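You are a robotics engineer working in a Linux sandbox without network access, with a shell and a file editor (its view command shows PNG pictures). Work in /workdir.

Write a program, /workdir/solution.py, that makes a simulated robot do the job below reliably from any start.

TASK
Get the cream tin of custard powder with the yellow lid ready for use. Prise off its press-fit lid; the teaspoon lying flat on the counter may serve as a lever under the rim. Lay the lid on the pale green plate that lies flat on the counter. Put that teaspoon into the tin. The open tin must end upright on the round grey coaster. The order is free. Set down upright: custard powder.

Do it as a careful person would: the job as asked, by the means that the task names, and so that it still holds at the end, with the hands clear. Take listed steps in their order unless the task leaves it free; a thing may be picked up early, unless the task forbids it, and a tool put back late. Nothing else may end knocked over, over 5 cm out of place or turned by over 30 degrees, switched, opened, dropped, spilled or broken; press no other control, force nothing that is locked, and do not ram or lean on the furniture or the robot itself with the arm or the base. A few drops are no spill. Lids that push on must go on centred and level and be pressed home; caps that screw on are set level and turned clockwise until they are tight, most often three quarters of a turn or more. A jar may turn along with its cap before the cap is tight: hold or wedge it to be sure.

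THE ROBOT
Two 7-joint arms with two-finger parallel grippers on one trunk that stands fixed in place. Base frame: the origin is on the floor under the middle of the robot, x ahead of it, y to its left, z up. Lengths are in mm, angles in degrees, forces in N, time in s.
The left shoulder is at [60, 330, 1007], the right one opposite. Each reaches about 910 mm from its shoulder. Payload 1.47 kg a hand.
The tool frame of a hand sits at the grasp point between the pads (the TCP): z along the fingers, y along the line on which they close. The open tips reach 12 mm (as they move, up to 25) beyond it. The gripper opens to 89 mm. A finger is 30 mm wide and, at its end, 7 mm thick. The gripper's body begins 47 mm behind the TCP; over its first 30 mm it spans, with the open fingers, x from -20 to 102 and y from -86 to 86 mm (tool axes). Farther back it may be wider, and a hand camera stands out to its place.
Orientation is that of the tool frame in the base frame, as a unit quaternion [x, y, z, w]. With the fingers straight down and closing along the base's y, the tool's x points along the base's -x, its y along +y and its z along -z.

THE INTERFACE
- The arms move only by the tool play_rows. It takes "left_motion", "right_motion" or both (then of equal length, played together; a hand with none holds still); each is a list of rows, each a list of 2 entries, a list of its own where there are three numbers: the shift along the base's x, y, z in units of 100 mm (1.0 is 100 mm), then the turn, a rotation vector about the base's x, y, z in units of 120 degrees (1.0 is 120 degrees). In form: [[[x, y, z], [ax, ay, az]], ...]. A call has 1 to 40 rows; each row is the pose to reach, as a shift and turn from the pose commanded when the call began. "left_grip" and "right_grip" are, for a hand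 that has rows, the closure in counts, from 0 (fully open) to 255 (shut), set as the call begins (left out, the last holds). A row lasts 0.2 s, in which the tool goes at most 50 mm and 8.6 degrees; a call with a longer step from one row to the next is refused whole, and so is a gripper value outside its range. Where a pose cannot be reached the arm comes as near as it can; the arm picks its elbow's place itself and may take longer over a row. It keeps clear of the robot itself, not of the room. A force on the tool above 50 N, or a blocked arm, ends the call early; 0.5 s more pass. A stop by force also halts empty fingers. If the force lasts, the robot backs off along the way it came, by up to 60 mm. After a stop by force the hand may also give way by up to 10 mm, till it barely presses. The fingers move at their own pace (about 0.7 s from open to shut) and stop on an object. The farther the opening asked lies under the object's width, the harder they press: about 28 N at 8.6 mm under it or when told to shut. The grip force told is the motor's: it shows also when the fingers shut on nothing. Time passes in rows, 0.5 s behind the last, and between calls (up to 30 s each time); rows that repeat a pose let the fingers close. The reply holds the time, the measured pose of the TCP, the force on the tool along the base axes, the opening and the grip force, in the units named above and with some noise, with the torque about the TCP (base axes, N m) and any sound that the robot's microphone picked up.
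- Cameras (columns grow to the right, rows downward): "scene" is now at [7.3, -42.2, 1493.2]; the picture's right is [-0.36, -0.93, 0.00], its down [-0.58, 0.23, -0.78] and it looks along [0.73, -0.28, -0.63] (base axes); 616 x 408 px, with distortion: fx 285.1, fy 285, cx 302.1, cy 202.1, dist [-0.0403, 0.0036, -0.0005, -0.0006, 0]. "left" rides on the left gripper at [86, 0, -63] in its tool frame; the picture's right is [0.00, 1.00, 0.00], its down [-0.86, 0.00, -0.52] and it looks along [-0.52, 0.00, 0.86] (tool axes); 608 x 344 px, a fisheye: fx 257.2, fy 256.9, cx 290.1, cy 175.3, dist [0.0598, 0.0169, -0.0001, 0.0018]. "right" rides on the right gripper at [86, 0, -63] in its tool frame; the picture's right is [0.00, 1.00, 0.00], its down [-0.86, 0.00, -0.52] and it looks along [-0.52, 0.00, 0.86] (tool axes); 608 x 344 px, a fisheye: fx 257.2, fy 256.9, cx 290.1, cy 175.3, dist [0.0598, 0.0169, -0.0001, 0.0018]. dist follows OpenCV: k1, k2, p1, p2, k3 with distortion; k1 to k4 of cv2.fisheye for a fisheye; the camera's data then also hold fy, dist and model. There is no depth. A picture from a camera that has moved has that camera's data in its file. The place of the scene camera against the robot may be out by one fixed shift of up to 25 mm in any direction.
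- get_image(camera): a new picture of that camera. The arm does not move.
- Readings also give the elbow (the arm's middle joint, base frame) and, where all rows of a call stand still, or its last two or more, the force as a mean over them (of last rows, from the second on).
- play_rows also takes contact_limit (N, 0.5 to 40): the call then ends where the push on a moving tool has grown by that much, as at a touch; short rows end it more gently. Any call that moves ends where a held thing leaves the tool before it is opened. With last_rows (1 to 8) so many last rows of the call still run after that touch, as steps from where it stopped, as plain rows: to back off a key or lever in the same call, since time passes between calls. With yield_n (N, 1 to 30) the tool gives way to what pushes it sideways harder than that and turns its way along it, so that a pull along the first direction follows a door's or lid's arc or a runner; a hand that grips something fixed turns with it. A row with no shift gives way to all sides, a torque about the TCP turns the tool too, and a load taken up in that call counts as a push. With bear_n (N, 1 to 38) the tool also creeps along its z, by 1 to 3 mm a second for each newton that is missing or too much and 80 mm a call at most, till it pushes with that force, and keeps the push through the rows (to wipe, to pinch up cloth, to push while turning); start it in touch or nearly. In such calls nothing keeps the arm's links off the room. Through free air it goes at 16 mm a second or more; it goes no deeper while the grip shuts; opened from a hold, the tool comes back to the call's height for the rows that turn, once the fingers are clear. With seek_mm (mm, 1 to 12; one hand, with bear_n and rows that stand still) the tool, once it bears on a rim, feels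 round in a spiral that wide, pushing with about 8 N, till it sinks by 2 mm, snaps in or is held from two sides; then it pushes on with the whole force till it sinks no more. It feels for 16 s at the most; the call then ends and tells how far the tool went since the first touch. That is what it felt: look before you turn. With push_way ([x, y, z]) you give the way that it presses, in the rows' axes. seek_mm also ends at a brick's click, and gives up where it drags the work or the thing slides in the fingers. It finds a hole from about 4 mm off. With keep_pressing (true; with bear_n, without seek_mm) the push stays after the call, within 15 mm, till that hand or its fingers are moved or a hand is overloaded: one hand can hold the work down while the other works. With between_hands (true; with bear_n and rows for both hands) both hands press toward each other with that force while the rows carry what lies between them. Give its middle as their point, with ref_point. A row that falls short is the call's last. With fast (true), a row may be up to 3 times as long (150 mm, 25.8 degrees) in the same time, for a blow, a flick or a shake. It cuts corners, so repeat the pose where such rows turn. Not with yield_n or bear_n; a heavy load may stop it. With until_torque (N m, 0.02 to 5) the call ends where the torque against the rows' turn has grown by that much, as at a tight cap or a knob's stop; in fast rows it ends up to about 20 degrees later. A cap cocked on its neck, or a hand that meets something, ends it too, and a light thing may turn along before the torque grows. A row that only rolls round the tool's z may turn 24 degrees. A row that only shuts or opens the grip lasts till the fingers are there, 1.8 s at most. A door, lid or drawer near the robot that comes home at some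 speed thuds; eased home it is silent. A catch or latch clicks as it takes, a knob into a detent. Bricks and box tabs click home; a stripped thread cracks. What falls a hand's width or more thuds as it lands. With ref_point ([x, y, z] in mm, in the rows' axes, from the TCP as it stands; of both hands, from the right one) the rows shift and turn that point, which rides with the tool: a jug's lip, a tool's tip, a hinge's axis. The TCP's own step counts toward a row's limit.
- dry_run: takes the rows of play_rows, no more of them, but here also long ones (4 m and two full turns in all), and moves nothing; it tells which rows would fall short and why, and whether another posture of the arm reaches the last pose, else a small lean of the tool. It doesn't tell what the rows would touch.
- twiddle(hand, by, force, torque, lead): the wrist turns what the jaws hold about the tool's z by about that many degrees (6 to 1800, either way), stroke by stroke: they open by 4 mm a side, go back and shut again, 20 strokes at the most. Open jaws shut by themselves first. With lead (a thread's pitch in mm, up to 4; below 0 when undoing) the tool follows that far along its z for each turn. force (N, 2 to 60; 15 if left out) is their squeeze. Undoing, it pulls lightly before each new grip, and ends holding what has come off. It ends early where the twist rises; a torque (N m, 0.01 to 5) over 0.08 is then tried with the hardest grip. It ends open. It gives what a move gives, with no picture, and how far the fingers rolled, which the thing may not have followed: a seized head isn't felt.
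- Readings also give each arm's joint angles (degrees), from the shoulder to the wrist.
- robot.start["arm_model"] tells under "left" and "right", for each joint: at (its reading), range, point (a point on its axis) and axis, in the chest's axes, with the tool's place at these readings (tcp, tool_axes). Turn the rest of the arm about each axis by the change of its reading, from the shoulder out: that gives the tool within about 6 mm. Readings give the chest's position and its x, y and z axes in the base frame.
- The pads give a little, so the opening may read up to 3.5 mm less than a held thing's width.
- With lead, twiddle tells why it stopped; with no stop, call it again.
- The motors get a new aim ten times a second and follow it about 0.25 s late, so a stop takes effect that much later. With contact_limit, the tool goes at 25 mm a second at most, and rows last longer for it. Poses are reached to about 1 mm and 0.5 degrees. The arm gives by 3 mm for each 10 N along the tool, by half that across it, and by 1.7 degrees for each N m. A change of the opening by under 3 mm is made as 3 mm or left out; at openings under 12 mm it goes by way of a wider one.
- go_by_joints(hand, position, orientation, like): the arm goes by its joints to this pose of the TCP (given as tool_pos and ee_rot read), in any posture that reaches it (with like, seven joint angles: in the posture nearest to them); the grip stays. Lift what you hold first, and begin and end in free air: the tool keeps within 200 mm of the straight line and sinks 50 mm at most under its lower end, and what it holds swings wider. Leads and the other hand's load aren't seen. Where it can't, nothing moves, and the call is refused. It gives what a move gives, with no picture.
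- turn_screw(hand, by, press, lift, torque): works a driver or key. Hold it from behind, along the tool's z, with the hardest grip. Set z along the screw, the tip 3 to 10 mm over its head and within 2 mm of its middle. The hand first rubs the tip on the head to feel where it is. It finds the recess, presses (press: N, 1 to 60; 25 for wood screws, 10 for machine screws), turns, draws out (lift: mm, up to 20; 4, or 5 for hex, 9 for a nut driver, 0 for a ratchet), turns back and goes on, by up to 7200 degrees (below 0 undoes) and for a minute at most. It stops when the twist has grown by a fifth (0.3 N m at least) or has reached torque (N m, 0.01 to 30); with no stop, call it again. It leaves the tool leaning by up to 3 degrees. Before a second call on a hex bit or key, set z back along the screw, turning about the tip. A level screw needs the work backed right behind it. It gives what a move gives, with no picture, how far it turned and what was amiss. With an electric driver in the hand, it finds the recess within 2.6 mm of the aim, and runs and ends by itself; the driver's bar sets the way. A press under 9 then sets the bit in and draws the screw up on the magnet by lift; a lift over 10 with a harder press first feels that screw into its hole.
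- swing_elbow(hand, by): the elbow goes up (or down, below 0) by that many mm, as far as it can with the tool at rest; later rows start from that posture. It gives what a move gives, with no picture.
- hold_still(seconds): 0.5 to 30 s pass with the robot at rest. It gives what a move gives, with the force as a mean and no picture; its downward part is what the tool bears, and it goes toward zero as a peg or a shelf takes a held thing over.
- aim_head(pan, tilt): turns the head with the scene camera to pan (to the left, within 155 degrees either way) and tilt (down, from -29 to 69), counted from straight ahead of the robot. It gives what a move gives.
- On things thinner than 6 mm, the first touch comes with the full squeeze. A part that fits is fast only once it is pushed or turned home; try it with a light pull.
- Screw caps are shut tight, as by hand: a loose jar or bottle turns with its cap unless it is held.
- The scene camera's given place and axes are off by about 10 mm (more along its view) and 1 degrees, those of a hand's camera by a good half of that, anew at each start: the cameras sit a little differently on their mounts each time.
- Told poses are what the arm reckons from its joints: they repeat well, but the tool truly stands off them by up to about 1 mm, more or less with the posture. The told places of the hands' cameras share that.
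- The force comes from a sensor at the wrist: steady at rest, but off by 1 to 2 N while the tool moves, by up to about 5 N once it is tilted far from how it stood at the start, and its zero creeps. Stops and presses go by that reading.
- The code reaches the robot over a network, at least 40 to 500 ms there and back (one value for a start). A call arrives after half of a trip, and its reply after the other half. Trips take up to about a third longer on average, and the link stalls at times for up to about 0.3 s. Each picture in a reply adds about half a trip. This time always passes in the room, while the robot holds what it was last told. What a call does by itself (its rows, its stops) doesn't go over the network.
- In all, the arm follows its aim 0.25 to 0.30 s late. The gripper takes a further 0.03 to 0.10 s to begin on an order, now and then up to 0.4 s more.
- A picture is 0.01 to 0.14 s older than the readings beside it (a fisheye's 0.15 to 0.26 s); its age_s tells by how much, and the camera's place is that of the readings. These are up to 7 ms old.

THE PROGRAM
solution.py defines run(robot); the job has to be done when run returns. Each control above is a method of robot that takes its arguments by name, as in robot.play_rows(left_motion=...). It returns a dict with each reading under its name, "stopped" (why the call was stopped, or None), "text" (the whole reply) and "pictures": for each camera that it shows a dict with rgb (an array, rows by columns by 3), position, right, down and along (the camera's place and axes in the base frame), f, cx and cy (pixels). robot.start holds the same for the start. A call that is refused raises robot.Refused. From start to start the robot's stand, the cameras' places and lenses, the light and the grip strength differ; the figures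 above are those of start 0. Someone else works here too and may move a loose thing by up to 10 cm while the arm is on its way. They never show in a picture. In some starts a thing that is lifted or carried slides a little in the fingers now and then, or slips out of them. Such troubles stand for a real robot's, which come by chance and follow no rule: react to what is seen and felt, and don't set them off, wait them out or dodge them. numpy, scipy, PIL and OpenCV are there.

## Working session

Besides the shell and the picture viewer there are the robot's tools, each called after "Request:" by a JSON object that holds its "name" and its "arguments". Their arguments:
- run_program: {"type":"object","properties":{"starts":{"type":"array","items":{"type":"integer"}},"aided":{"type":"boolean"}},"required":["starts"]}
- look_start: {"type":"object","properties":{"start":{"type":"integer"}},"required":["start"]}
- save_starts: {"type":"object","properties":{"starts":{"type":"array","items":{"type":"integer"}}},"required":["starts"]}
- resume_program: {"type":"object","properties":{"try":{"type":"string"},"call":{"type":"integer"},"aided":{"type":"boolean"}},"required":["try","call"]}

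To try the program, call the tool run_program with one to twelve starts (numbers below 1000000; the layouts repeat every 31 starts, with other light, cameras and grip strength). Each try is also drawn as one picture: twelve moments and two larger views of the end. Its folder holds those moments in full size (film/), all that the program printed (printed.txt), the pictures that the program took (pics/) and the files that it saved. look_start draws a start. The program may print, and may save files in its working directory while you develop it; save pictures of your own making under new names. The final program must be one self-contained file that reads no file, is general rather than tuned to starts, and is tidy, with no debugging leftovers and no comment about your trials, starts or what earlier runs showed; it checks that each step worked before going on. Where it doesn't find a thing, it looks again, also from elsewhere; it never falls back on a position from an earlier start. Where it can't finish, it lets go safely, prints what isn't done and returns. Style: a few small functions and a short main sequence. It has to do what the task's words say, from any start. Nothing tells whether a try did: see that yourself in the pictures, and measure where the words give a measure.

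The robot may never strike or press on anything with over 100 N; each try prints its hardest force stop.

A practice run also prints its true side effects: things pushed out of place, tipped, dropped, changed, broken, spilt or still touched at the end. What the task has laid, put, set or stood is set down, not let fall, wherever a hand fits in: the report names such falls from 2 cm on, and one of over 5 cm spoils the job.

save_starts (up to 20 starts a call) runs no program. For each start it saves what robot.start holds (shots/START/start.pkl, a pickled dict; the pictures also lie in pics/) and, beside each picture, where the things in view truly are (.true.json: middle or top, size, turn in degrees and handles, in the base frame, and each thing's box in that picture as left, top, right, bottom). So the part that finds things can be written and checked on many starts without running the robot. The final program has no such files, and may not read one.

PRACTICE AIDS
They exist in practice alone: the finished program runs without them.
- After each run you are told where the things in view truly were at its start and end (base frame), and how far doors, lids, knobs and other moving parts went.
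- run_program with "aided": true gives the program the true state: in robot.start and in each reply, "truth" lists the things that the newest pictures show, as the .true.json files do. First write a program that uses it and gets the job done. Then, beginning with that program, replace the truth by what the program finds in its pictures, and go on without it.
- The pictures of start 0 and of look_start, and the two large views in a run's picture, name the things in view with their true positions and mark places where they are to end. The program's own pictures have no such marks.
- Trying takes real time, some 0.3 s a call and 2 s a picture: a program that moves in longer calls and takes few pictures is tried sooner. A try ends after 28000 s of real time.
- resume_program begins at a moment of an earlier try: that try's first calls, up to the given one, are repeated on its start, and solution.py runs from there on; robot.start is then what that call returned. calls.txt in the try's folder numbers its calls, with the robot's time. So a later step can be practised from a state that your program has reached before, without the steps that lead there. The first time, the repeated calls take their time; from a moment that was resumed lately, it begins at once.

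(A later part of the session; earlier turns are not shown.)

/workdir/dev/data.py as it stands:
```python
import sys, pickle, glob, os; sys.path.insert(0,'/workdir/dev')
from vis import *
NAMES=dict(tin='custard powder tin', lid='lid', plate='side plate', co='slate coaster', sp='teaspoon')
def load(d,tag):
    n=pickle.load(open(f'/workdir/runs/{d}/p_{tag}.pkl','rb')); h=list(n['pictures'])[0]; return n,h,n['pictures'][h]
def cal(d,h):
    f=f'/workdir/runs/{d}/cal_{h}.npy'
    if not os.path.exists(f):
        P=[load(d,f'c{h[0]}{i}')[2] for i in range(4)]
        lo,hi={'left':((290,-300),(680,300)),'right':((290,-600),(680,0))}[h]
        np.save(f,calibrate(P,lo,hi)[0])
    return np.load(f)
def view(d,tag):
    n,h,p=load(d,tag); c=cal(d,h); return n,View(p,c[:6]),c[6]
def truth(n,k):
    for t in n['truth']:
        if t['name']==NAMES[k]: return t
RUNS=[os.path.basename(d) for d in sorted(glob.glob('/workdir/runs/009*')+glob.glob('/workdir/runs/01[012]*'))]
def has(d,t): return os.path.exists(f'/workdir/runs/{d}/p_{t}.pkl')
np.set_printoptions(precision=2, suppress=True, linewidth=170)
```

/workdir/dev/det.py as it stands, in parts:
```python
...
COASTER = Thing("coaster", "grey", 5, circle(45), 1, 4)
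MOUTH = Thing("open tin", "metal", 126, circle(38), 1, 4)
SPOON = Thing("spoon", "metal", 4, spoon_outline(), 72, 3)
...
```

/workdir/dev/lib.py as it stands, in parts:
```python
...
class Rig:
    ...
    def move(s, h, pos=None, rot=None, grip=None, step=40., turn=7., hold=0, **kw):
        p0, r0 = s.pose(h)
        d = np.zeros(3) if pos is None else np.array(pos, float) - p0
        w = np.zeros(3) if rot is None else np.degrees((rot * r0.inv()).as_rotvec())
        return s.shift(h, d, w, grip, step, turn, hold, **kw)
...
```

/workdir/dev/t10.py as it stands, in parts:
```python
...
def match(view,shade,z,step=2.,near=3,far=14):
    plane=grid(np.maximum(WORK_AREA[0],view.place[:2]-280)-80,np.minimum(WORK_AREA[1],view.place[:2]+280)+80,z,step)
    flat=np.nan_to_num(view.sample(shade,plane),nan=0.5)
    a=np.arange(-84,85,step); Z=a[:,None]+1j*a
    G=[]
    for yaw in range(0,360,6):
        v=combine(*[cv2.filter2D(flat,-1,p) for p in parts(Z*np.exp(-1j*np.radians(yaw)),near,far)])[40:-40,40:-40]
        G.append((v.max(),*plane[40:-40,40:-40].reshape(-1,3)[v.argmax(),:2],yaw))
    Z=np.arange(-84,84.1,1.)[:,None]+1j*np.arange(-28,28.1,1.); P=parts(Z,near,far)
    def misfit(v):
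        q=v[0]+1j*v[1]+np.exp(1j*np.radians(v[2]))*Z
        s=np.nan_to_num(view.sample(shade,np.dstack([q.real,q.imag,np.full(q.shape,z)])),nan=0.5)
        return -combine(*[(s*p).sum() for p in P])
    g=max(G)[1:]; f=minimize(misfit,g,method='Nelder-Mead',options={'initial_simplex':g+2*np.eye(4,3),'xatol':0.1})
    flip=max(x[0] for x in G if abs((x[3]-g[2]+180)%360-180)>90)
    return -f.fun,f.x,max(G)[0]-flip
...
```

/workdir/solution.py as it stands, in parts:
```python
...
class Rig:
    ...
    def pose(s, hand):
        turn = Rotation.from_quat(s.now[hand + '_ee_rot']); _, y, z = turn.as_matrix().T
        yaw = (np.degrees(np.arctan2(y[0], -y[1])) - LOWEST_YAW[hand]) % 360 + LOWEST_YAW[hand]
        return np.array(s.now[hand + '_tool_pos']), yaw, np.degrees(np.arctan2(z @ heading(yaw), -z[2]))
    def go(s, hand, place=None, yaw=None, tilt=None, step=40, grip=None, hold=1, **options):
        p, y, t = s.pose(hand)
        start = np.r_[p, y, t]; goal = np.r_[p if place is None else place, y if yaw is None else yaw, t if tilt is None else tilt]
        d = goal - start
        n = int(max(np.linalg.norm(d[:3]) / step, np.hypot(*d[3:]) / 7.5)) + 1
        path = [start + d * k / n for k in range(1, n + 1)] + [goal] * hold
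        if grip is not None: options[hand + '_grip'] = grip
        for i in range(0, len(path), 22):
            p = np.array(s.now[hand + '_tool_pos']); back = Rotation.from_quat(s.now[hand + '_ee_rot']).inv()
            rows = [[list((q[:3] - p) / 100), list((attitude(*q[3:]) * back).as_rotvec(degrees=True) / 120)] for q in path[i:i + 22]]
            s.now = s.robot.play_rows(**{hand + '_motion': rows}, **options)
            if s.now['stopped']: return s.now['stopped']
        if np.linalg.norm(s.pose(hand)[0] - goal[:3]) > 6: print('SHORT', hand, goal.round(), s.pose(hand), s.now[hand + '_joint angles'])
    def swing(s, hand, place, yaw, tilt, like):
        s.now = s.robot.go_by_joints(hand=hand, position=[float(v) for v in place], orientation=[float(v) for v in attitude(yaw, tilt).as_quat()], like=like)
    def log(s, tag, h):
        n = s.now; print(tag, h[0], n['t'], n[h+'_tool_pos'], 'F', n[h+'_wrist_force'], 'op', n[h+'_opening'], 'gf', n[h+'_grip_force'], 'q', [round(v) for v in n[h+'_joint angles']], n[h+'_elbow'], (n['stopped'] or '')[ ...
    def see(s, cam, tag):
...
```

View /workdir/v/a.png

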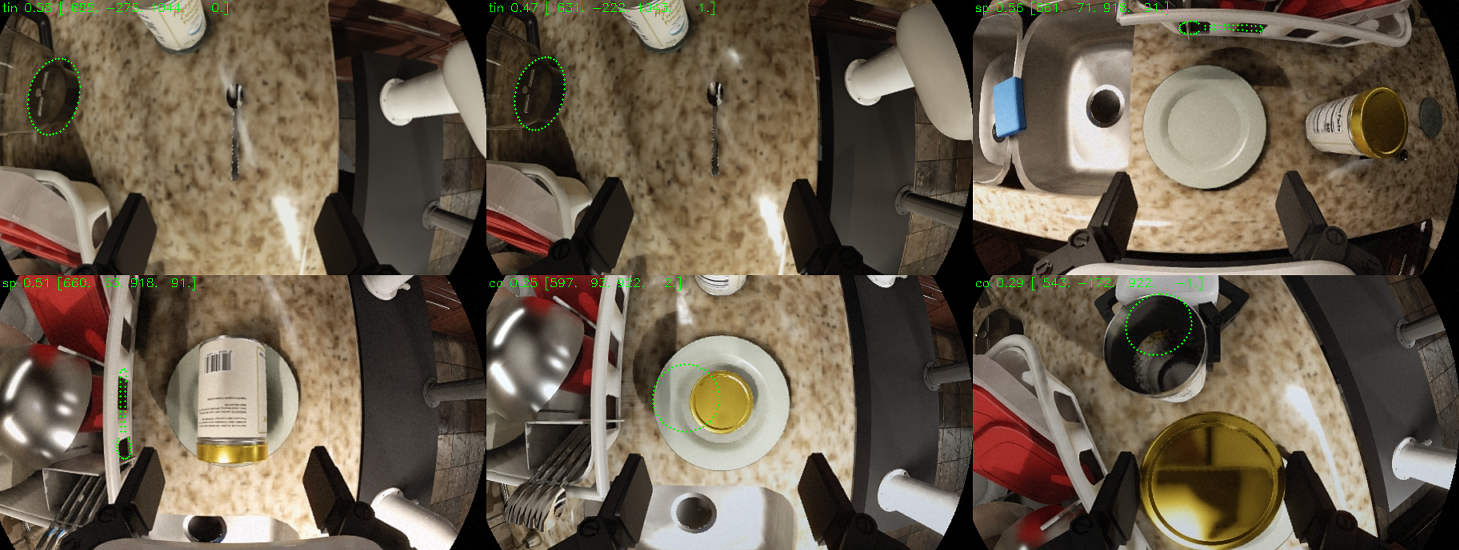

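```bash
cd /workdir; cat > dev/main.py <<'E'
"""Open the custard tin, lay its lid on the plate, stand it on the coaster and put the teaspoon in.

Lengths are in mm and angles in degrees. A place is (x, y) in the base frame and a height over the
counter, whose level is measured with the hand cameras. A hand's attitude is a yaw (the way that its
camera side faces) and a tilt (how far its fingers lean from straight down toward that side).
"""
from collections import namedtuple
from contextlib import suppress

import cv2
import numpy as np
from scipy.optimize import least_squares, minimize
from scipy.spatial.transform import Rotation

UP = np.array([0.0, 0.0, 1.0])
USUAL_WORKTOP = 914                     # first guess when the counter's level is measured
WORK_AREA = (300, -620), (700, 320)     # corners of the region in front of the robot that is searched
LOOK_HEIGHT = 205
LOOK_TILT, CAMERA_AHEAD = 31, 41        # at this tilt the camera looks straight down, so far before the TCP
FULL_OPENING = 88.7
LID_WIDTH, TIN_WIDTH, HANDLE_WIDTH = 85.5, 77.2, 10.4
SIDE_GRIP_JOINTS = -12, -15, -2, 143, 92, 85, -128      # elbow high, so that the forearm clears the counter
ATTEMPTS = 8

# Per arm: lookouts are the y of the search views; survey holds the (yaw, tilt) of the calibration views.
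Habits = namedtuple("Habits", "shoulder lowest_yaw look_yaws lookouts survey rest rest_joints")
HABITS = {
    "left": Habits((60, 330), 140, (270, 330), (30, -170, 230), ((180, 0), (270, 55), (360, 0), (360, 35)),
                   (400, 200, 235), None),
    "right": Habits((60, -330), -165, (0, -90), (-300, -500, -100), ((180, 0), (90, 35), (0, 0), (-90, 35)),
                    (400, -380, 235), (0, -20, -8, 118, 0, 52, -5)),
}

# A thing's outline is looked for at each of its heights; a fit counts from the score "sure" on.
Thing = namedtuple("Thing", "name shade heights radius sure")
LID = Thing("lid", "yellow", (128, 21), 39, 0.55)
PLATE = Thing("plate", "grey", (16,), 89, 0.38)
COASTER = Thing("coaster", "slate", (5,), 45, 0.5)
MOUTH = Thing("open tin", "bare metal", (129,), 39, 0.48)
SPOON = Thing("teaspoon", "dark metal", (4,), None, 0.62)


class Trouble(Exception):
    """A step did not go as it should."""


def heading(yaw):
    return np.array([np.cos(np.radians(yaw)), np.sin(np.radians(yaw)), 0.0])


def attitude(yaw, tilt):
    return Rotation.from_euler("ZYX", [yaw, -tilt, 180], degrees=True)


def above(place, height):
    return np.array([place[0], place[1], height])


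def gap(a, b):
    return np.hypot(a[0] - b[0], a[1] - b[1])


def toward(start, goal, most):
    """The place, level with start, that is at most so far on the way to goal."""
    return start + (above(goal, start[2]) - start) * most / max(gap(start, goal), most)


def ramp(x, zero, one):
    return np.clip((x - zero) / (one - zero), 0, 1)


def grid(low, high, height, step):
    x, y = np.meshgrid(np.arange(low[0], high[0], step), np.arange(low[1], high[1], step), indexing="ij")
    return np.dstack([x, y, np.full(x.shape, float(height))])


# ---- Cameras

class View:
    """A picture of a hand's fisheye camera. mount: the camera's shift and turn, and the counter's level."""
    ANGLES = np.linspace(0, 1.45, 600)

    def __init__(self, picture, mount):
        axes = np.c_[picture["right"], picture["down"], picture["along"]]
        self.rgb = picture["rgb"]
        self.place = picture["position"] + axes @ mount[:3] - mount[6] * UP
        self.axes = axes @ Rotation.from_rotvec(mount[3:6], degrees=True).as_matrix()
        self.focal = np.array([picture["f"], picture["fy"]])
        self.centre = np.array([picture["cx"], picture["cy"]])
        self.radii = self.ANGLES * np.polyval([*picture["dist"][::-1], 1], self.ANGLES ** 2)

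    def pixels(self, places):
        local = (places - self.place) @ self.axes
        off_axis = np.maximum(np.linalg.norm(local[..., :2], axis=-1), 1e-6)
        radius = np.interp(np.arctan2(off_axis, local[..., 2]), self.ANGLES, self.radii)
        return local[..., :2] * (radius / off_axis)[..., None] * self.focal + self.centre

    def on_counter(self, pixels):
        flat = (pixels - self.centre) / self.focal
        radius = np.maximum(np.linalg.norm(flat, axis=-1), 1e-6)
        angle = np.interp(radius, self.radii, self.ANGLES)
        rays = np.c_[flat * (np.sin(angle) / radius)[:, None], np.cos(angle)] @ self.axes.T
        return self.place[:2] - rays[:, :2] * self.place[2] / rays[:, 2:]

    def sample(self, image, places):
        at = self.pixels(places).astype(np.float32)
        return cv2.remap(image, at[..., 0], at[..., 1], cv2.INTER_LINEAR, borderValue=(np.nan,) * 4)


def speckle(view, plane):
    """The fine pattern of the counter, as seen from straight above."""
    flat = view.sample(np.log(view.rgb.astype(np.float32).mean(2) + 10), plane)
    known = np.isfinite(flat)
    flat = np.where(known, flat, np.nanmean(flat))
    return np.where(known, cv2.GaussianBlur(flat, (0, 0), 1) - cv2.GaussianBlur(flat, (0, 0), 4), 0)


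def common_pixels(one, two, plane, reach, half=12):
    """The pixels at which two views show the same bits of the counter."""
    def summit(v):
        return 0.5 * (v[0] - v[2]) / min(v[0] - 2 * v[1] + v[2], -1e-9)

    a, b = speckle(one, plane), speckle(two, plane)
    step, wide, pairs = plane[1, 0, 0] - plane[0, 0, 0], half + reach, []
    for i in range(wide, a.shape[0] - wide, half + 4):
        for j in range(wide, a.shape[1] - wide, half + 4):
            patch = a[i - half:i + half + 1, j - half:j + half + 1]
            fit = cv2.matchTemplate(b[i - wide:i + wide + 1, j - wide:j + wide + 1], patch, cv2.TM_CCOEFF_NORMED)
            k, m = np.unravel_index(fit.argmax(), fit.shape)
            if patch.all() and fit[k, m] > 0.7 and 0 < min(k, m) and max(k, m) < 2 * reach:
                shift = k - reach + summit(fit[k - 1:k + 2, m]), m - reach + summit(fit[k, m - 1:m + 2]), 0
                pairs.append((plane[i, j], plane[i, j] + step * np.array(shift)))
    pairs = np.reshape(pairs, (-1, 2, 3))
    return one.pixels(pairs[:, 0]), two.pixels(pairs[:, 1])


def fit_mount(pictures, middle, mount):
    """The mount that makes several pictures of the counter round middle agree."""
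    def misfit(trial):
        views = [View(picture, trial) for picture in pictures]
        gaps = [views[i].on_counter(a) - views[j].on_counter(b) for i, j, a, b in shared]
        return np.r_[np.concatenate(gaps).ravel(), trial[:3] / 30, trial[3:6] / 3]

    plane = grid(middle[:2] - (170, 300), middle[:2] + (240, 300), 0, 1.5)
    for reach in (22, 8, 4):
        views = [View(picture, mount) for picture in pictures]
        shared = [(i, j, *common_pixels(views[i], views[j], plane, reach)) for j in range(len(views)) for i in range(j)]
        if sum(len(pair[2]) for pair in shared) < 20:
            raise Trouble("the counter is not seen well enough")
        for loss, scale in (("soft_l1", 1.0), ("cauchy", 0.4)):
            mount = least_squares(misfit, mount, loss=loss, f_scale=scale).x
    return mount


# ---- Finding things in a picture

def shade_map(view, shade):
    """How well each pixel fits a shade (0 to 1), judged against the counter's own warm colour."""
    rgb = cv2.morphologyEx(view.rgb, cv2.MORPH_OPEN, np.ones((3, 3))) if shade == "dark metal" else view.rgb
    logs = np.log(cv2.GaussianBlur(rgb.astype(np.float32), (0, 0), 0.7) + 12)
    tones = np.dstack([logs[..., 0] - logs[..., 1], logs[..., 1] - logs[..., 2], logs.mean(2)])
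    below = view.sample(tones, grid(view.place[:2] - 160, view.place[:2] + 160, 0, 5)).reshape(-1, 3)
    counter = np.median(below[below[:, 0] >= np.nanpercentile(below[:, 0], 40)], axis=0)
    red, yellow, light = np.moveaxis(tones - counter, 2, 0)
    if shade == "yellow":
        return ramp(yellow, 0.12, 0.4) * ramp(red, 0.3, 0.2)
    if shade == "grey":
        return ramp(red, -0.03, -0.11)
    if shade == "slate":
        return ramp(red, -0.04, -0.11) * ramp(yellow, -0.04, -0.12) * ramp(light, 0.45, 0.2)
    mirroring = np.maximum(ramp(light, -0.7, -1.1), ramp(red, 0.15, 0.3))
    if shade == "bare metal":
        return np.maximum(mirroring, ramp(red + yellow, -0.08, -0.2))
    glare = tones[..., 2] - np.log(cv2.medianBlur(rgb, 91).astype(np.float32) + 12).mean(2)
    return np.maximum(mirroring, ramp(-1.5 * glare - 3 * (red + yellow), 0.3, 0.9))


def polish(score, guess):
    """The best score near a guess, and where it is."""
    options = {"initial_simplex": guess + 2 * np.eye(len(guess) + 1, len(guess)), "xatol": 0.05}
    fit = minimize(lambda v: -score(*v), guess, method="Nelder-Mead", options=options)
    return -fit.fun, fit.x


def fit_disc(view, shade, radius, plane):
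    """Score and place of the circle in the plane with most shade just inside it and least just outside."""
    ways = np.array([heading(yaw) for yaw in np.arange(0, 360, 7.5)])
    height = plane[0, 0, 2]

    def edge(centres, radii):
        return np.nan_to_num(view.sample(shade, centres + radii[0]) * (1 - view.sample(shade, centres + radii[1])))

    def score(x, y, swell):
        radii = radius + swell + np.array([[-1, -2.4, -4], [1, 2.4, 4]])
        return edge(np.array([x, y, height]), radii[..., None, None] * ways).mean() - 0.01 * swell ** 2

    coarse = plane[::2, ::2]
    votes = sum(edge(coarse, ((radius - 4) * way, (radius + 4) * way)) for way in ways)
    best, (x, y, _) = polish(score, np.r_[coarse.reshape(-1, 3)[votes.argmax(), :2], 0])
    return best, np.array([x, y, height, 0])


def spoon_parts(yaw, step):
    """Weights of the handle, the bowl and the strip of counter on either side, on a square round the middle."""
    square = grid((-84, -84), (85, 85), 0, step)
    along, aside = square @ heading(yaw), square @ heading(yaw + 90)
    off_handle = np.maximum(np.abs(aside) - np.interp(along, [-55, 20], [5, 3.2]), np.abs(along + 17) - 50.5)
    off_bowl = 13 * (np.hypot((along - 49.5) / 18, aside / 12) - 1)
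    strip = ramp(np.abs(np.minimum(off_handle, off_bowl) - 8.5), 6.5, 4.5)
    parts = ramp(off_handle, 0.5, -1.5), ramp(off_bowl, 0.5, -1.5), strip * (aside > 0), strip * (aside <= 0)
    return [np.float32(part / part.sum()) for part in parts]


def fit_spoon(view, shade, plane):
    """Score, place and yaw (handle to bowl) of the best spoon shape in the plane with bare counter round it."""
    def likeness(handle, bowl, one_side, other_side):
        return np.sqrt(np.abs(handle * bowl)) * np.abs((1 - one_side) * (1 - other_side)) ** 1.5

    def rough(yaw):
        votes = likeness(*(cv2.filter2D(flat, -1, part)[42:-42, 42:-42] for part in spoon_parts(yaw, 2)))
        return votes.max(), *wide[42:-42, 42:-42].reshape(-1, 3)[votes.argmax(), :2], yaw

    def score(x, y, yaw):
        places = (x, y, height) + square[..., :1] * heading(yaw) + square[..., 1:2] * heading(yaw + 90)
        patch = np.nan_to_num(view.sample(shade, places), nan=0.5)
        return likeness(*((patch * part).sum() for part in parts))

    height, square, parts = plane[0, 0, 2], grid((-84, -84), (85, 85), 0, 1.5), spoon_parts(0, 1.5)
    wide = grid(plane[0, 0, :2] - 84, plane[-1, -1, :2] + 85, height, 2)
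    flat = np.nan_to_num(view.sample(shade, wide), nan=0.5)
    best, (x, y, yaw) = polish(score, np.array(max(rough(yaw) for yaw in range(0, 360, 6))[1:]))
    return best, np.array([x, y, height, yaw])


def locate(view, thing, around):
    """Score and (x, y, height, yaw) of the best fit of a thing within 150 mm of a place."""
    shade = shade_map(view, thing.shade)
    low, high = np.maximum(WORK_AREA[0], around[:2] - 150), np.minimum(WORK_AREA[1], around[:2] + 150)
    planes = [grid(low, high, height, 1.5) for height in thing.heights]
    fits = [fit_disc(view, shade, thing.radius, plane) if thing.radius else fit_spoon(view, shade, plane)
            for plane in planes]
    return max(fits, key=lambda fit: fit[0])


# ---- An arm with its gripper and camera

class Arm:
    def __init__(self, robot, hand, seen):
        self.robot, self.hand, self.habits = robot, hand, HABITS[hand]
        self.seen = seen                # where each thing was last seen, shared by both arms
        self.reading = robot.start
        self.counter = USUAL_WORKTOP
        self.mount = np.r_[np.zeros(6), USUAL_WORKTOP]
        self.held = None                # width of what the fingers hold
        self.unladen = 0.0

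    def read(self, name):
        return np.array(self.reading[f"{self.hand}_{name}"])

    def place(self):
        return self.read("tool_pos") - self.counter * UP

    def angles(self):
        _, across, along = Rotation.from_quat(self.read("ee_rot")).as_matrix().T
        yaw = (np.degrees(np.arctan2(across[0], -across[1])) - self.habits.lowest_yaw) % 360 + self.habits.lowest_yaw
        return yaw, np.degrees(np.arctan2(along @ heading(yaw), -along[2]))

    def go(self, place, yaw=None, tilt=None, step=40, **touch):
        """Move in a straight line, so many mm a row. Tells whether a touch (contact_limit) ended the move."""
        start = np.r_[self.place(), self.angles()]
        goal = np.r_[place, start[3] if yaw is None else yaw, start[4] if tilt is None else tilt]
        count = int(max(np.linalg.norm((goal - start)[:3]) / step, np.hypot(*(goal - start)[3:]) / 7.5)) + 1
        path = [*np.linspace(start, goal, count + 1)[1:], goal]
        batch = 40 if yaw is None else 22       # a call's turn stays under half a circle
        for first in range(0, len(path), batch):
            here, back = self.place(), Rotation.from_quat(self.read("ee_rot")).inv()
            rows = [[list((pose[:3] - here) / 100), list((attitude(*pose[3:]) * back).as_rotvec(degrees=True) / 120)]
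                    for pose in path[first:first + batch]]
            self.reading = self.robot.play_rows(**{f"{self.hand}_motion": rows}, **touch)
            self.check_hold()
            if self.reading["stopped"]:
                if "as much as was asked" in self.reading["stopped"]:
                    return True
                raise Trouble(self.reading["stopped"])
        if not touch and np.linalg.norm(self.place() - goal[:3]) > 8:
            raise Trouble(f"the {self.hand} arm falls short")
        return False

    def swing(self, place, yaw, tilt, joints):
        """Go by the joints, into a posture near the given one."""
        try:
            self.reading = self.robot.go_by_joints(
                hand=self.hand, position=(place + self.counter * UP).tolist(),
                orientation=attitude(yaw, tilt).as_quat().tolist(), like=list(joints))
        except self.robot.Refused as refusal:
            raise Trouble(str(refusal)) from refusal
        if self.reading["stopped"] or np.abs(self.read("joint angles") - joints).max() > 60:
            raise Trouble(f"the {self.hand} arm did not reach its posture")

    def rest(self):
        """Go up and out of the other arm's way, with open fingers."""
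        if self.held or np.linalg.norm(self.place() - self.habits.rest) < 10:
            return
        with suppress(Trouble):
            self.go(above(self.place(), max(self.place()[2], self.habits.rest[2])))
        self.open(FULL_OPENING)
        if self.habits.rest_joints:
            self.swing(np.array(self.habits.rest), self.habits.look_yaws[0], LOOK_TILT, self.habits.rest_joints)
        else:
            self.go(self.habits.rest, self.habits.look_yaws[0], LOOK_TILT)

    def open(self, width):
        closure = round(255 * max(0, 1 - width / FULL_OPENING))
        still = [[[0, 0, 0], [0, 0, 0]]] * 4
        self.reading = self.robot.play_rows(**{f"{self.hand}_motion": still, f"{self.hand}_grip": closure})

    def load(self):
        """The downward force on the hand, beyond what it bore before its last grip."""
        self.reading = self.robot.hold_still(seconds=0.5)
        return -self.read("wrist_force")[2] - self.unladen

    def grip(self, width):
        self.unladen += self.load()
        self.open(0)
        self.held = width
        self.check_hold()

    def check_hold(self):
        if self.held and abs(self.read("opening") - self.held) > 4.5:
            self.held = None
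            raise Trouble(f"the {self.hand} hand does not hold what it should")

    def release(self):
        """Open the fingers a little and draw them back along their length."""
        self.held = None
        self.open(self.read("opening") + 13)
        yaw, tilt = self.angles()
        with suppress(Trouble):
            self.go(self.place() - 80 * attitude(yaw, tilt).apply(UP), step=20)

    def set_down(self):
        """Lower what is held till it touches, and let go of it."""
        lowest = 58 if self.angles()[1] > 70 else 12
        if not self.go(above(self.place(), lowest), step=3, contact_limit=3):
            self.load()
        self.release()

    def let_go(self):
        """Put down whatever is held and get clear."""
        with suppress(Trouble):
            if self.held:
                self.set_down()
        with suppress(Trouble):
            if self.held or self.place()[2] < LOOK_HEIGHT - 10:
                self.release()

    def picture(self):
        return self.robot.get_image(camera=self.hand)["pictures"][self.hand]

    def calibrate(self):
        """Measure the camera's mount and the counter's level from four views of the counter."""
        middle, pictures = np.array([440, self.habits.lookouts[0], 225]), []
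        for yaw, tilt in self.habits.survey:
            self.go(middle - 1.5 * tilt * heading(yaw), yaw, tilt)
            pictures.append(self.picture())
        self.mount = fit_mount(pictures, middle, self.mount)

    def look_at(self, place, yaw, height=LOOK_HEIGHT):
        """Bring the camera over a place, or as near to that as reach and the back of the counter allow."""
        over = above((min(place[0], 590), place[1]), height) - CAMERA_AHEAD * heading(yaw)
        self.go(toward(above(self.habits.shoulder, height), over, 690), yaw, LOOK_TILT)

    def glance(self, thing, around):
        return locate(View(self.picture(), self.mount), thing, np.array(around))

    def confirm(self, thing, within):
        """Look again from here; the thing has to be where it was."""
        before = self.seen[thing]
        score, place = self.glance(thing, before)
        if score < thing.sure:
            raise Trouble(f"the {thing.name} is not seen where it was")
        self.seen[thing] = place
        if gap(place, before) > within:
            raise Trouble(f"the {thing.name} has moved")
        return place

    def find(self, thing):
        """Look where the thing was last seen, then all over the counter, till it is seen from above."""
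        yaws = self.habits.look_yaws
        aims = [(self.seen[thing], yaw) for yaw in yaws if thing in self.seen]
        aims += [((x, y), yaw) for x, yaw in zip((470, 560), yaws) for y in self.habits.lookouts]
        for aim, yaw in aims:
            for _ in range(3):
                self.look_at(aim, yaw)
                score, place = self.glance(thing, aim)
                if gap(place, aim) < 20 and score >= thing.sure:
                    self.seen[thing] = place
                    return place
                if gap(place, aim) < 20 or score < 0.7 * thing.sure:
                    break
                aim = place
        raise Trouble(f"the {thing.name} is not found")


# ---- The steps

def side_yaw(place):
    """The yaw of a grip from the side that leaves the right wrist room in front of its shoulder."""
    x, y = np.subtract(place[:2], HABITS["right"].shoulder)
    far, hand, room = np.hypot(x, y), 335, 322
    return np.degrees(np.arctan2(y, x) + np.arccos(min(1, (far ** 2 + hand ** 2 - room ** 2) / (2 * far * hand))))


def hold_tin(left, right, top):
    """The right hand grips the tin from the side, while the left camera watches its top."""
    yaw = side_yaw(right.seen[top])
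    right.swing(above(right.seen[top], LOOK_HEIGHT + 10) - 130 * heading(yaw), yaw, 90, SIDE_GRIP_JOINTS)
    tin = left.find(top)
    yaw = side_yaw(tin)
    right.go(above(tin, LOOK_HEIGHT - 20) - 120 * heading(yaw), yaw, 90)
    right.go(above(tin, 70) - 85 * heading(yaw))
    tin = left.confirm(top, within=10)
    right.go(above(tin, 70) - 75 * heading(yaw))
    right.go(above(tin, 70) - 5 * heading(yaw), step=15)
    right.grip(TIN_WIDTH)


def take_lid(left):
    """Straddle the lid, which only just fits between the fingers, grip its rim and work it upward."""
    lid = left.seen[LID]
    yaw = side_yaw(lid) + 180
    left.go(above(lid, lid[2] + 46) - CAMERA_AHEAD * heading(yaw), yaw, LOOK_TILT)
    lid = left.confirm(LID, within=12)
    for nudge in (0, 1.5, -1.5, 3, -3):
        place = lid[:3] + 2 * UP + nudge * heading(yaw + 90)
        left.go(place + 30 * UP)
        left.go(place, step=5, contact_limit=5)
        if left.place()[2] < place[2] + 7:
            break
        left.go(left.place() + 12 * UP)
    else:
        raise Trouble("the fingers do not pass the lid")
    left.grip(LID_WIDTH)
    if left.go(place + 40 * UP, step=2.5, contact_limit=38) or left.load() > 2:
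        left.go(place, step=10, contact_limit=40)
        raise Trouble("the lid does not come off")


def lay_lid(left):
    plate = left.seen[PLATE]
    left.go(toward(left.place(), plate, 100), step=25)
    for _ in range(4):
        left.go(above(plate, 62), step=25)
        score, place = left.glance(PLATE, plate)
        if score >= PLATE.sure and gap(place, plate) < 6:
            return left.set_down()
        plate = left.seen[PLATE] = place if score >= PLATE.sure else left.find(PLATE)
    raise Trouble("the plate does not stay in its place")


def carry_tin(left, right):
    """Carry the tin low, in short stretches, weighing it and looking at the coaster after each."""
    left.look_at(left.seen[COASTER], 290, LOOK_HEIGHT + 80)
    right.go(right.place() + 38 * UP, step=8)
    while True:
        tin = right.seen[MOUTH] = np.r_[above(right.place() + 5 * heading(right.angles()[0]), MOUTH.heights[0]), 0]
        if right.load() < 1.1:
            raise Trouble("the tin has slipped")
        score, place = left.glance(COASTER, left.seen[COASTER])
        if score >= COASTER.sure and gap(place, left.seen[COASTER]) > 10:
            left.seen[COASTER] = place
        if gap(tin, left.seen[COASTER]) < 3:
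            return right.set_down()
        ahead = toward(above(tin, right.place()[2]), left.seen[COASTER], 55)
        right.go(ahead - 5 * heading(side_yaw(ahead)), side_yaw(ahead), 90, step=20)


def take_spoon(right):
    """Pinch the end of the handle, with the fingers leaning toward the bowl."""
    def over_handle(spoon, height):
        yaw = np.clip((spoon[3] + 152) % 360 - 152, -130, 185)
        return above(spoon, height) - 45 * heading(spoon[3]), yaw, 45

    spoon = right.find(SPOON)
    right.go(*over_handle(spoon, LOOK_HEIGHT))
    right.open(33)
    for height in (100, 48):
        if right.go(*over_handle(spoon, height), step=5, contact_limit=5):
            raise Trouble("something is in the way of the teaspoon")
        spoon = right.confirm(SPOON, within=15)
    right.go(*over_handle(spoon, 45))
    right.go(*over_handle(spoon, 18), step=2, contact_limit=3)
    right.grip(HANDLE_WIDTH)


def insert_spoon(right, tin):
    """Turn the spoon bowl down and lower it into the tin till it stands on the bottom."""
    yaw, tilt, clear = -100, -30, 285
    right.go(right.place() + 30 * UP, step=8)
    right.go(above(right.place(), 170), step=20)
    right.go(above(right.place(), clear), yaw, tilt, step=20)
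    right.go(above(tin, clear) + 6 * heading(yaw), step=25)
    right.go(above(right.place(), 113), step=3, contact_limit=2.5)
    if right.place()[2] > 190:
        right.go(above(right.place(), clear))
        raise Trouble("the teaspoon met the rim")
    right.release()


# ---- The goals: each looks, acts if need be, and tells whether the goal is seen to hold

def cameras_calibrated(left, right):
    right.go(HABITS["right"].rest, *HABITS["right"].survey[0])
    for arm in (left, right):
        arm.calibrate()
        arm.rest()
    left.counter = right.counter = (left.mount[6] + right.mount[6]) / 2
    return True


def coaster_found(left, right):
    right.find(COASTER)
    return True


def lid_on_plate(left, right):
    right.rest()
    plate, lid = left.find(PLATE), left.find(LID)
    on_tin = lid[2] == LID.heights[0]
    if not on_tin and gap(lid, plate) < 20:
        return True
    if on_tin:
        hold_tin(left, right, LID)
        right.seen[MOUTH] = lid
    take_lid(left)
    lay_lid(left)
    left.go(above(left.place(), LOOK_HEIGHT))
    left.seen[LID] = left.seen[PLATE]
    return False


def tin_on_coaster(left, right):
    if not right.held:
        left.rest()
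        right.rest()
        tin = right.find(MOUTH)
        right.look_at(tin[:3] - 90 * heading(0), 0)
        score, coaster = right.glance(COASTER, tin)
        if gap(tin, coaster) < 12:
            return True
        right.seen[COASTER] = coaster if score >= 0.8 * COASTER.sure else right.find(COASTER)
        right.rest()
        hold_tin(left, right, MOUTH)
    carry_tin(left, right)
    return False


def spoon_in_tin(left, right):
    left.rest()
    right.rest()
    tin = right.find(MOUTH)
    take_spoon(right)
    insert_spoon(right, tin)
    right.rest()
    tin = right.find(MOUTH)
    return right.glance(SPOON, tin)[0] < SPOON.sure


def achieve(goal, left, right):
    """Work at a goal till it holds; after any trouble let go, get clear and look afresh."""
    for _ in range(ATTEMPTS):
        try:
            if goal(left, right):
                return True
        except Trouble as trouble:
            print(f"{goal.__name__}: {trouble}")
            left.let_go()
            right.let_go()
    return False


def run(robot):
    seen = {}
    left, right = Arm(robot, "left", seen), Arm(robot, "right", seen)
    goals = lid_on_plate, tin_on_coaster, spoon_in_tin
    done = dict.fromkeys(goals, False)
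    if achieve(cameras_calibrated, left, right) and achieve(coaster_found, left, right):
        for goal in goals:
            done[goal] = achieve(goal, left, right)
        for goal in (tin_on_coaster, lid_on_plate):
            done[goal] = done[goal] and achieve(goal, left, right)
    for arm in (left, right):
        arm.let_go()
        with suppress(Trouble):
            arm.rest()
    missing = [goal.__name__.replace("_", " ") for goal in goals if not done[goal]]
    print("Not done: " + ", ".join(missing) if missing else "Done.")
E
cat > dev/tail.py <<'E'


# ======== dev logging ========
import pickle, builtins, time
def _log(*a): builtins.print(*a, file=open('log.txt', 'a'))
_N = {'lid': 'lid', 'plate': 'side plate', 'coaster': 'slate coaster', 'open tin': 'custard powder tin', 'teaspoon': 'teaspoon'}
_S = {'n': 0, 'truth': []}
def print(*a): _log('PRINT', *a); builtins.print(*a)
def _picture(self):
    r = self.robot.get_image(camera=self.hand); _S['n'] += 1; _S['truth'] = r.get('truth') or []
    pickle.dump({**self.reading, **r, 'mount': self.mount}, open('p_%03d.pkl' % _S['n'], 'wb'))
    return r['pictures'][self.hand]
Arm.picture = _picture
_glance = Arm.glance
def glance(self, thing, around):
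    s, p = _glance(self, thing, around)
    t = [t for t in _S['truth'] if t['name'] == _N[thing.name]]
    _log('SEE', _S['n'], self.hand[0], thing.name.replace(' ', '_'), '%.2f' % s, p.round(1).tolist(), 'err', *(((p[:2] - t[0]['centre'][:2]).round(1).tolist(), t[0]['yaw'], t[0]['foot_top_z']) if t else ('?',)))
    return s, p
Arm.glance = glance
def _wrap(name):
    f = getattr(Arm, name)
    def g(self, *a, **k):
        try: r = f(self, *a, **k); return r
        finally:
            if name != 'go' or 'contact_limit' in k or self.held or self.reading['stopped']:
                w = {LID_WIDTH: 'lid', TIN_WIDTH: 'custard powder tin', HANDLE_WIDTH: 'teaspoon'}.get(self.held)
                t = [t for t in self.reading.get('truth') or [] if t['name'] == w]
                _log(name, self.hand[0], self.reading['t'], self.place().round(1).tolist(), np.round(self.angles()).tolist(), 'F', self.read('wrist_force').tolist(), 'op', self.read('opening'),
                     'q', self.read('joint angles').round().astype(int).tolist(), (self.reading['stopped'] or '')[29:64], self.reading.get('heard') or '',
                     *((Rotation.from_quat(self.read('ee_rot')).inv().apply(t[0]['centre'] - self.read('tool_pos')).round().tolist(), t[0]['tilt']) if t else ()),
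                     *(self.mount.round(1).tolist() if name == 'calibrate' else ()))
    setattr(Arm, name, g)
for _n in ('go', 'swing', 'grip', 'load', 'release', 'calibrate'): _wrap(_n)
E
cat dev/main.py dev/tail.py > solution.py
cat > dev/t12.py <<'E'
import sys; sys.path.insert(0,'/workdir/dev')
from data import load, cal, truth, has, RUNS, np
import main as M, cv2, time
from multiprocessing import Pool
cv2.setNumThreads(1)
K=dict(plate=M.PLATE,co=M.COASTER,lid=M.LID,tin=M.MOUTH,sp=M.SPOON)
def one(a):
    k,d,tag=a; n,h,p=load(d,tag); t=truth(n,k); v=M.View(p,cal(d,h)); t0=time.time()
    s,x=M.locate(v,K[k],np.array(t['centre'])+[60,-50,0] if t and not tag.startswith('l9') else v.place)
    return np.linalg.norm(x[:2]-t['centre'][:2]) if t else 999,s,time.time()-t0
def test(k,tags,runs=RUNS):
    for tag in tags:
        with Pool(2) as p: R=np.array(p.map(one,[(k,d,tag) for d in runs if has(d,tag)])).reshape(-1,3)
        ok=R[:,0]<15
        f=lambda A:'%d: err %.1f sc %.2f-%.2f'%(len(A),A[:,0].max(),A[:,1].min(),A[:,1].max()) if len(A) else '-'
        print(k,tag,'| hit',f(R[ok]),'| miss',f(R[~ok]),'%.1fs'%R[:,2].max())
good=[r for r in RUNS if not r.startswith('011')]; new=RUNS[-2:]
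if __name__=='__main__':
    test('sp',['cr0','s0_0','s1_0','s2_0','send','l9'])
    test('plate',['l6','l9'],good); test('co',['oco','wc0','wc3','omouth2','send2'],good); test('lid',['l0','l1','l9'],good)
    test('tin',['omouth','send','wc4','oco'],new)
E
python3 dev/t12.py
```

```text
sp cr0 | hit 14: err 5.7 sc 0.57-0.84 | miss - 0.7s
sp s0_0 | hit 14: err 4.4 sc 0.81-0.91 | miss - 0.8s
sp s1_0 | hit 14: err 4.0 sc 0.81-0.91 | miss - 0.7s
sp s2_0 | hit 4: err 3.1 sc 0.81-0.87 | miss - 0.7s
sp send | hit - | miss 4: err 82.6 sc 0.23-0.47 0.7s
sp l9 | hit - | miss 14: err 371.5 sc 0.31-0.47 0.8s
plate l6 | hit 12: err 1.5 sc 0.50-0.61 | miss - 0.1s
plate l9 | hit 12: err 1.7 sc 0.73-0.84 | miss - 0.1s
co oco | hit 2: err 3.2 sc 0.88-0.89 | miss - 0.1s
co wc0 | hit 2: err 2.1 sc 0.62-0.79 | miss - 0.1s
co wc3 | hit 2: err 3.5 sc 0.35-0.39 | miss - 0.1s
co omouth2 | hit 1: err 1.0 sc 0.48-0.48 | miss 1: err 93.4 sc 0.30-0.30 0.1s
co send2 | hit 1: err 1.5 sc 0.51-0.51 | miss 1: err 94.0 sc 0.34-0.34 0.1s
lid l0 | hit 2: err 1.1 sc 0.94-0.94 | miss - 0.2s
lid l1 | hit 12: err 2.0 sc 0.78-0.86 | miss - 0.2s
lid l9 | hit 12: err 2.8 sc 0.62-0.90 | miss - 0.2s
tin omouth | hit 2: err 1.5 sc 0.76-0.78 | miss - 0.1s
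tin send | hit 2: err 1.8 sc 0.72-0.74 | miss - 0.1s
tin wc4 | hit 2: err 2.2 sc 0.54-0.76 | miss - 0.1s
tin oco | hit - | miss 2: err 207.4 sc 0.29-0.36 0.1s
```

```bash
cd /workdir; python3 - <<'E'
s=open('dev/main.py').read()
s=s.replace('''    coarse = plane[::2, ::2]
    votes = sum(edge(coarse, ((radius - 4) * way, (radius + 4) * way)) for way in ways)
    best, (x, y, _) = polish(score, np.r_[coarse.reshape(-1, 3)[votes.argmax(), :2], 0])''','''    votes = sum(edge(plane, ((radius - 3) * way, (radius + 3) * way)) for way in ways)
    best, (x, y, _) = polish(score, np.r_[plane.reshape(-1, 3)[votes.argmax(), :2], 0])''')
s=s.replace('''def locate(view, thing, around):
    """Score and (x, y, height, yaw) of the best fit of a thing within 150 mm of a place."""''','''def locate(view, thing, around, reach):
    """Score and (x, y, height, yaw) of the best fit of a thing within reach of a place."""''')
s=s.replace("around[:2] - 150), np.minimum(WORK_AREA[1], around[:2] + 150)","around[:2] - reach), np.minimum(WORK_AREA[1], around[:2] + reach)")
s=s.replace("planes = [grid(low, high, height, 1.5) for height in thing.heights]","planes = [grid(low, high, height, 2) for height in thing.heights]")
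s=s.replace('''    def glance(self, thing, around):
        return locate(View(self.picture(), self.mount), thing, np.array(around))''','''    def glance(self, thing, around, reach=150):
        return locate(View(self.picture(), self.mount), thing, np.array(around), reach)''')
s=s.replace('''        score, coaster = right.glance(COASTER, tin)
        if gap(tin, coaster) < 12:
            return True
        right.seen[COASTER] = coaster if score >= 0.8 * COASTER.sure else right.find(COASTER)
''','''        score, coaster = right.glance(COASTER, tin, reach=40)
        if score < 0.5 * COASTER.sure:
            coaster = right.find(COASTER)
        if gap(tin, coaster) < 12:
            return True
        right.seen[COASTER] = coaster
''')
open('dev/main.py','w').write(s)
t=open('dev/tail.py').read()
t=t.replace("def glance(self, thing, around):\n    s, p = _glance(self, thing, around)","def glance(self, thing, around, **k):\n    s, p = _glance(self, thing, around, **k)")
open('dev/tail.py','w').write(t)
E
sed -i 's/else v.place)/else v.place,150)/' dev/t12.py
cat dev/main.py dev/tail.py > solution.py
cat > dev/t13.py <<'E'
from t12 import *
for tags,runs in ((('omouth2','send2','wc4','r9'),new),(('r9',),good[:8]),(('oplate','oco','l9','l5'),new),(('t0','cl3'),good[:8])):
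  for tag in tags:
    o=[]
    for d in runs:
        if not has(d,tag): continue
        n,h,p=load(d,tag); t=truth(n,'tin')
        if t: s,x=M.locate(M.View(p,cal(d,h)),M.COASTER,np.array(t['centre']),40); o.append('%.2f/%.0f'%(s,M.gap(x,t['centre'])))
    print(tag,o)
E
cd dev; python3 t13.py
```

```text
omouth2 ['0.40/2', '0.48/1']
send2 ['0.45/1', '0.51/1']
wc4 ['0.44/2', '0.39/2']
r9 ['0.16/4', '0.23/2']
r9 ['0.43/1', '0.37/0', '0.41/1', '0.42/3', '0.21/7', '0.33/1', '0.27/3', '0.31/1']
oplate ['0.08/40', '0.11/10']
oco ['0.14/9', '0.16/8']
l9 ['0.07/17', '0.08/5']
l5 ['0.28/43', '0.26/46']
t0 ['0.05/4', '0.05/8', '0.10/9', '0.03/3', '0.07/12', '0.05/6', '0.07/6', '0.05/4']
cl3 ['0.23/8', '0.05/4', '0.19/8', '0.15/4', '0.19/8', '0.08/4', '0.14/4', '0.17/11']
```

Request:
{"name": "run_program", "arguments": {"starts": [14,0], "aided": true}}

```text
start 14: the program ran to its end; ended at 225 s after 153 calls; force stops 0; side effects: none; picture: runs/013_start14/film.png
truly, at the start (base frame, mm): custard powder tin middle [500.0, -50.0, 978.0], turned -90.0 degrees; lid middle [500.0, -50.0, 1035.0], turned -90.0 degrees; side plate middle [500.0, 150.0, 924.0], turned -90.0 degrees; slate coaster middle [530.0, -350.0, 918.0], turned -90.0 degrees; teaspoon middle [450.0, -190.0, 918.0], turned -90.0 degrees; dessert spoon middle [648.0, 216.0, 1008.0], turned 92.0 degrees; dessert spoon middle [663.0, 216.0, 1008.0], turned 93.0 degrees; dishwasher power button middle [302.0, -230.0, 853.0], slid to -0.0 (shut 0.0, open 3.0); dessert spoon middle [677.0, 216.0, 1008.0], turned 93.0 degrees; small steel bowl middle [722.0, 92.0, 1039.0], turned -67.0 degrees; dishwasher start button middle [302.0, -270.0, 853.0], slid to -0.0 (shut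 0.0, open 3.0); dessert spoon middle [691.0, 216.0, 1008.0], turned 94.0 degrees; red beaker middle [686.0, 99.0, 968.0], turned -92.0 degrees; red box lid middle [705.0, -10.0, 991.0], turned -90.0 degrees; long red box lid middle [710.0, -34.0, 1005.0], turned -90.0 degrees; blender lid middle [760.0, -255.0, 1159.0], turned -98.0 degrees
truly, at the end (base frame, mm): custard powder tin middle [533.0, -350.0, 984.0], turned -118.0 degrees; lid middle [501.0, 150.0, 929.0], turned -90.0 degrees; side plate middle [500.0, 150.0, 924.0], turned -90.0 degrees; slate coaster middle [530.0, -350.0, 918.0], turned -90.0 degrees; teaspoon middle [534.0, -345.0, 986.0], turned -101.0 degrees; dessert spoon middle [648.0, 216.0, 1008.0], turned 92.0 degrees; dessert spoon middle [663.0, 216.0, 1008.0], turned 93.0 degrees; dessert spoon middle [677.0, 216.0, 1008.0], turned 93.0 degrees; dessert spoon middle [691.0, 216.0, 1008.0], turned 94.0 degrees; dishwasher start button middle [302.0, -270.0, 853.0], slid to -0.0 (shut 0.0, open 3.0); dishwasher power button middle [302.0, -230.0, 853.0], slid to -0.0 (shut 0.0, open 3.0); red beaker middle [686.0, 99.0, 968.0], turned -92.0 degrees; small steel bowl middle [722.0, 92.0, 1039.0], turned -67.0 degrees; blender lid middle [760.0, -255.0, 1159.0], turned -98.0 degrees; blender jug middle [756.0, -282.0, 1030.0], turned -98.0 degrees; red box lid middle [705.0, -10.0, 991.0], turned -90.0 degrees
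truly, parts that move: dishwasher power button slides from 0 (shut) to 3 (open) mm: -0 at the start, -0 to -0 on the way, -0 at the end; dishwasher start button slides from 0 (shut) to 3 (open) mm: -0 at the start, -0 to -0 on the way, -0 at the end; blender beater turns from 0 (shut) to 360 (open) degrees: 0 at the start, 0 to 0 on the way, 0 at the end
Done.

start 0: the program ran to its end; ended at 246 s after 152 calls; force stops 0; side effects: none; picture: runs/013_start0/film.png
truly, at the start (base frame, mm): custard powder tin middle [500.0, -100.0, 978.0], turned -90.0 degrees; lid middle [500.0, -100.0, 1035.0], turned -90.0 degrees; side plate middle [500.0, 100.0, 924.0], turned -90.0 degrees; slate coaster middle [530.0, -400.0, 918.0], turned -90.0 degrees; teaspoon middle [450.0, -240.0, 918.0], turned -90.0 degrees; dessert spoon middle [648.0, 166.0, 1008.0], turned 92.0 degrees; dessert spoon middle [663.0, 166.0, 1008.0], turned 93.0 degrees; dessert spoon middle [677.0, 166.0, 1008.0], turned 93.0 degrees; small steel bowl middle [722.0, 42.0, 1039.0], turned -67.0 degrees; dessert spoon middle [691.0, 166.0, 1008.0], turned 94.0 degrees; red beaker middle [686.0, 49.0, 968.0], turned -92.0 degrees; red box lid middle [705.0, -60.0, 991.0], turned -90.0 degrees; long red box lid middle [710.0, -84.0, 1005.0], turned -90.0 degrees
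truly, at the end (base frame, mm): custard powder tin middle [530.0, -399.0, 984.0], turned -123.0 degrees; lid middle [500.0, 99.0, 929.0], turned -90.0 degrees; side plate middle [500.0, 100.0, 924.0], turned -90.0 degrees; slate coaster middle [530.0, -400.0, 918.0], turned -90.0 degrees; teaspoon middle [532.0, -392.0, 987.0], turned -98.0 degrees; dessert spoon middle [648.0, 166.0, 1008.0], turned 92.0 degrees; dessert spoon middle [663.0, 166.0, 1008.0], turned 93.0 degrees; dessert spoon middle [677.0, 166.0, 1008.0], turned 93.0 degrees; dessert spoon middle [691.0, 166.0, 1008.0], turned 94.0 degrees; blender lid middle [760.0, -305.0, 1159.0], turned -98.0 degrees; red beaker middle [686.0, 49.0, 968.0], turned -92.0 degrees; small steel bowl middle [722.0, 42.0, 1039.0], turned -67.0 degrees; blender jug middle [756.0, -332.0, 1030.0], turned -98.0 degrees; blender beater middle [760.0, -305.0, 951.0], turned to 0.0 degrees (shut 0.0, open 360.0); frosted food box middle [710.0, -128.0, 1005.0], turned -90.0 degrees; red box lid middle [705.0, -60.0, 991.0], turned -90.0 degrees
truly, parts that move: blender beater turns from 0 (shut) to 360 (open) degrees: 0 at the start, 0 to 0 on the way, 0 at the end
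Done.
```

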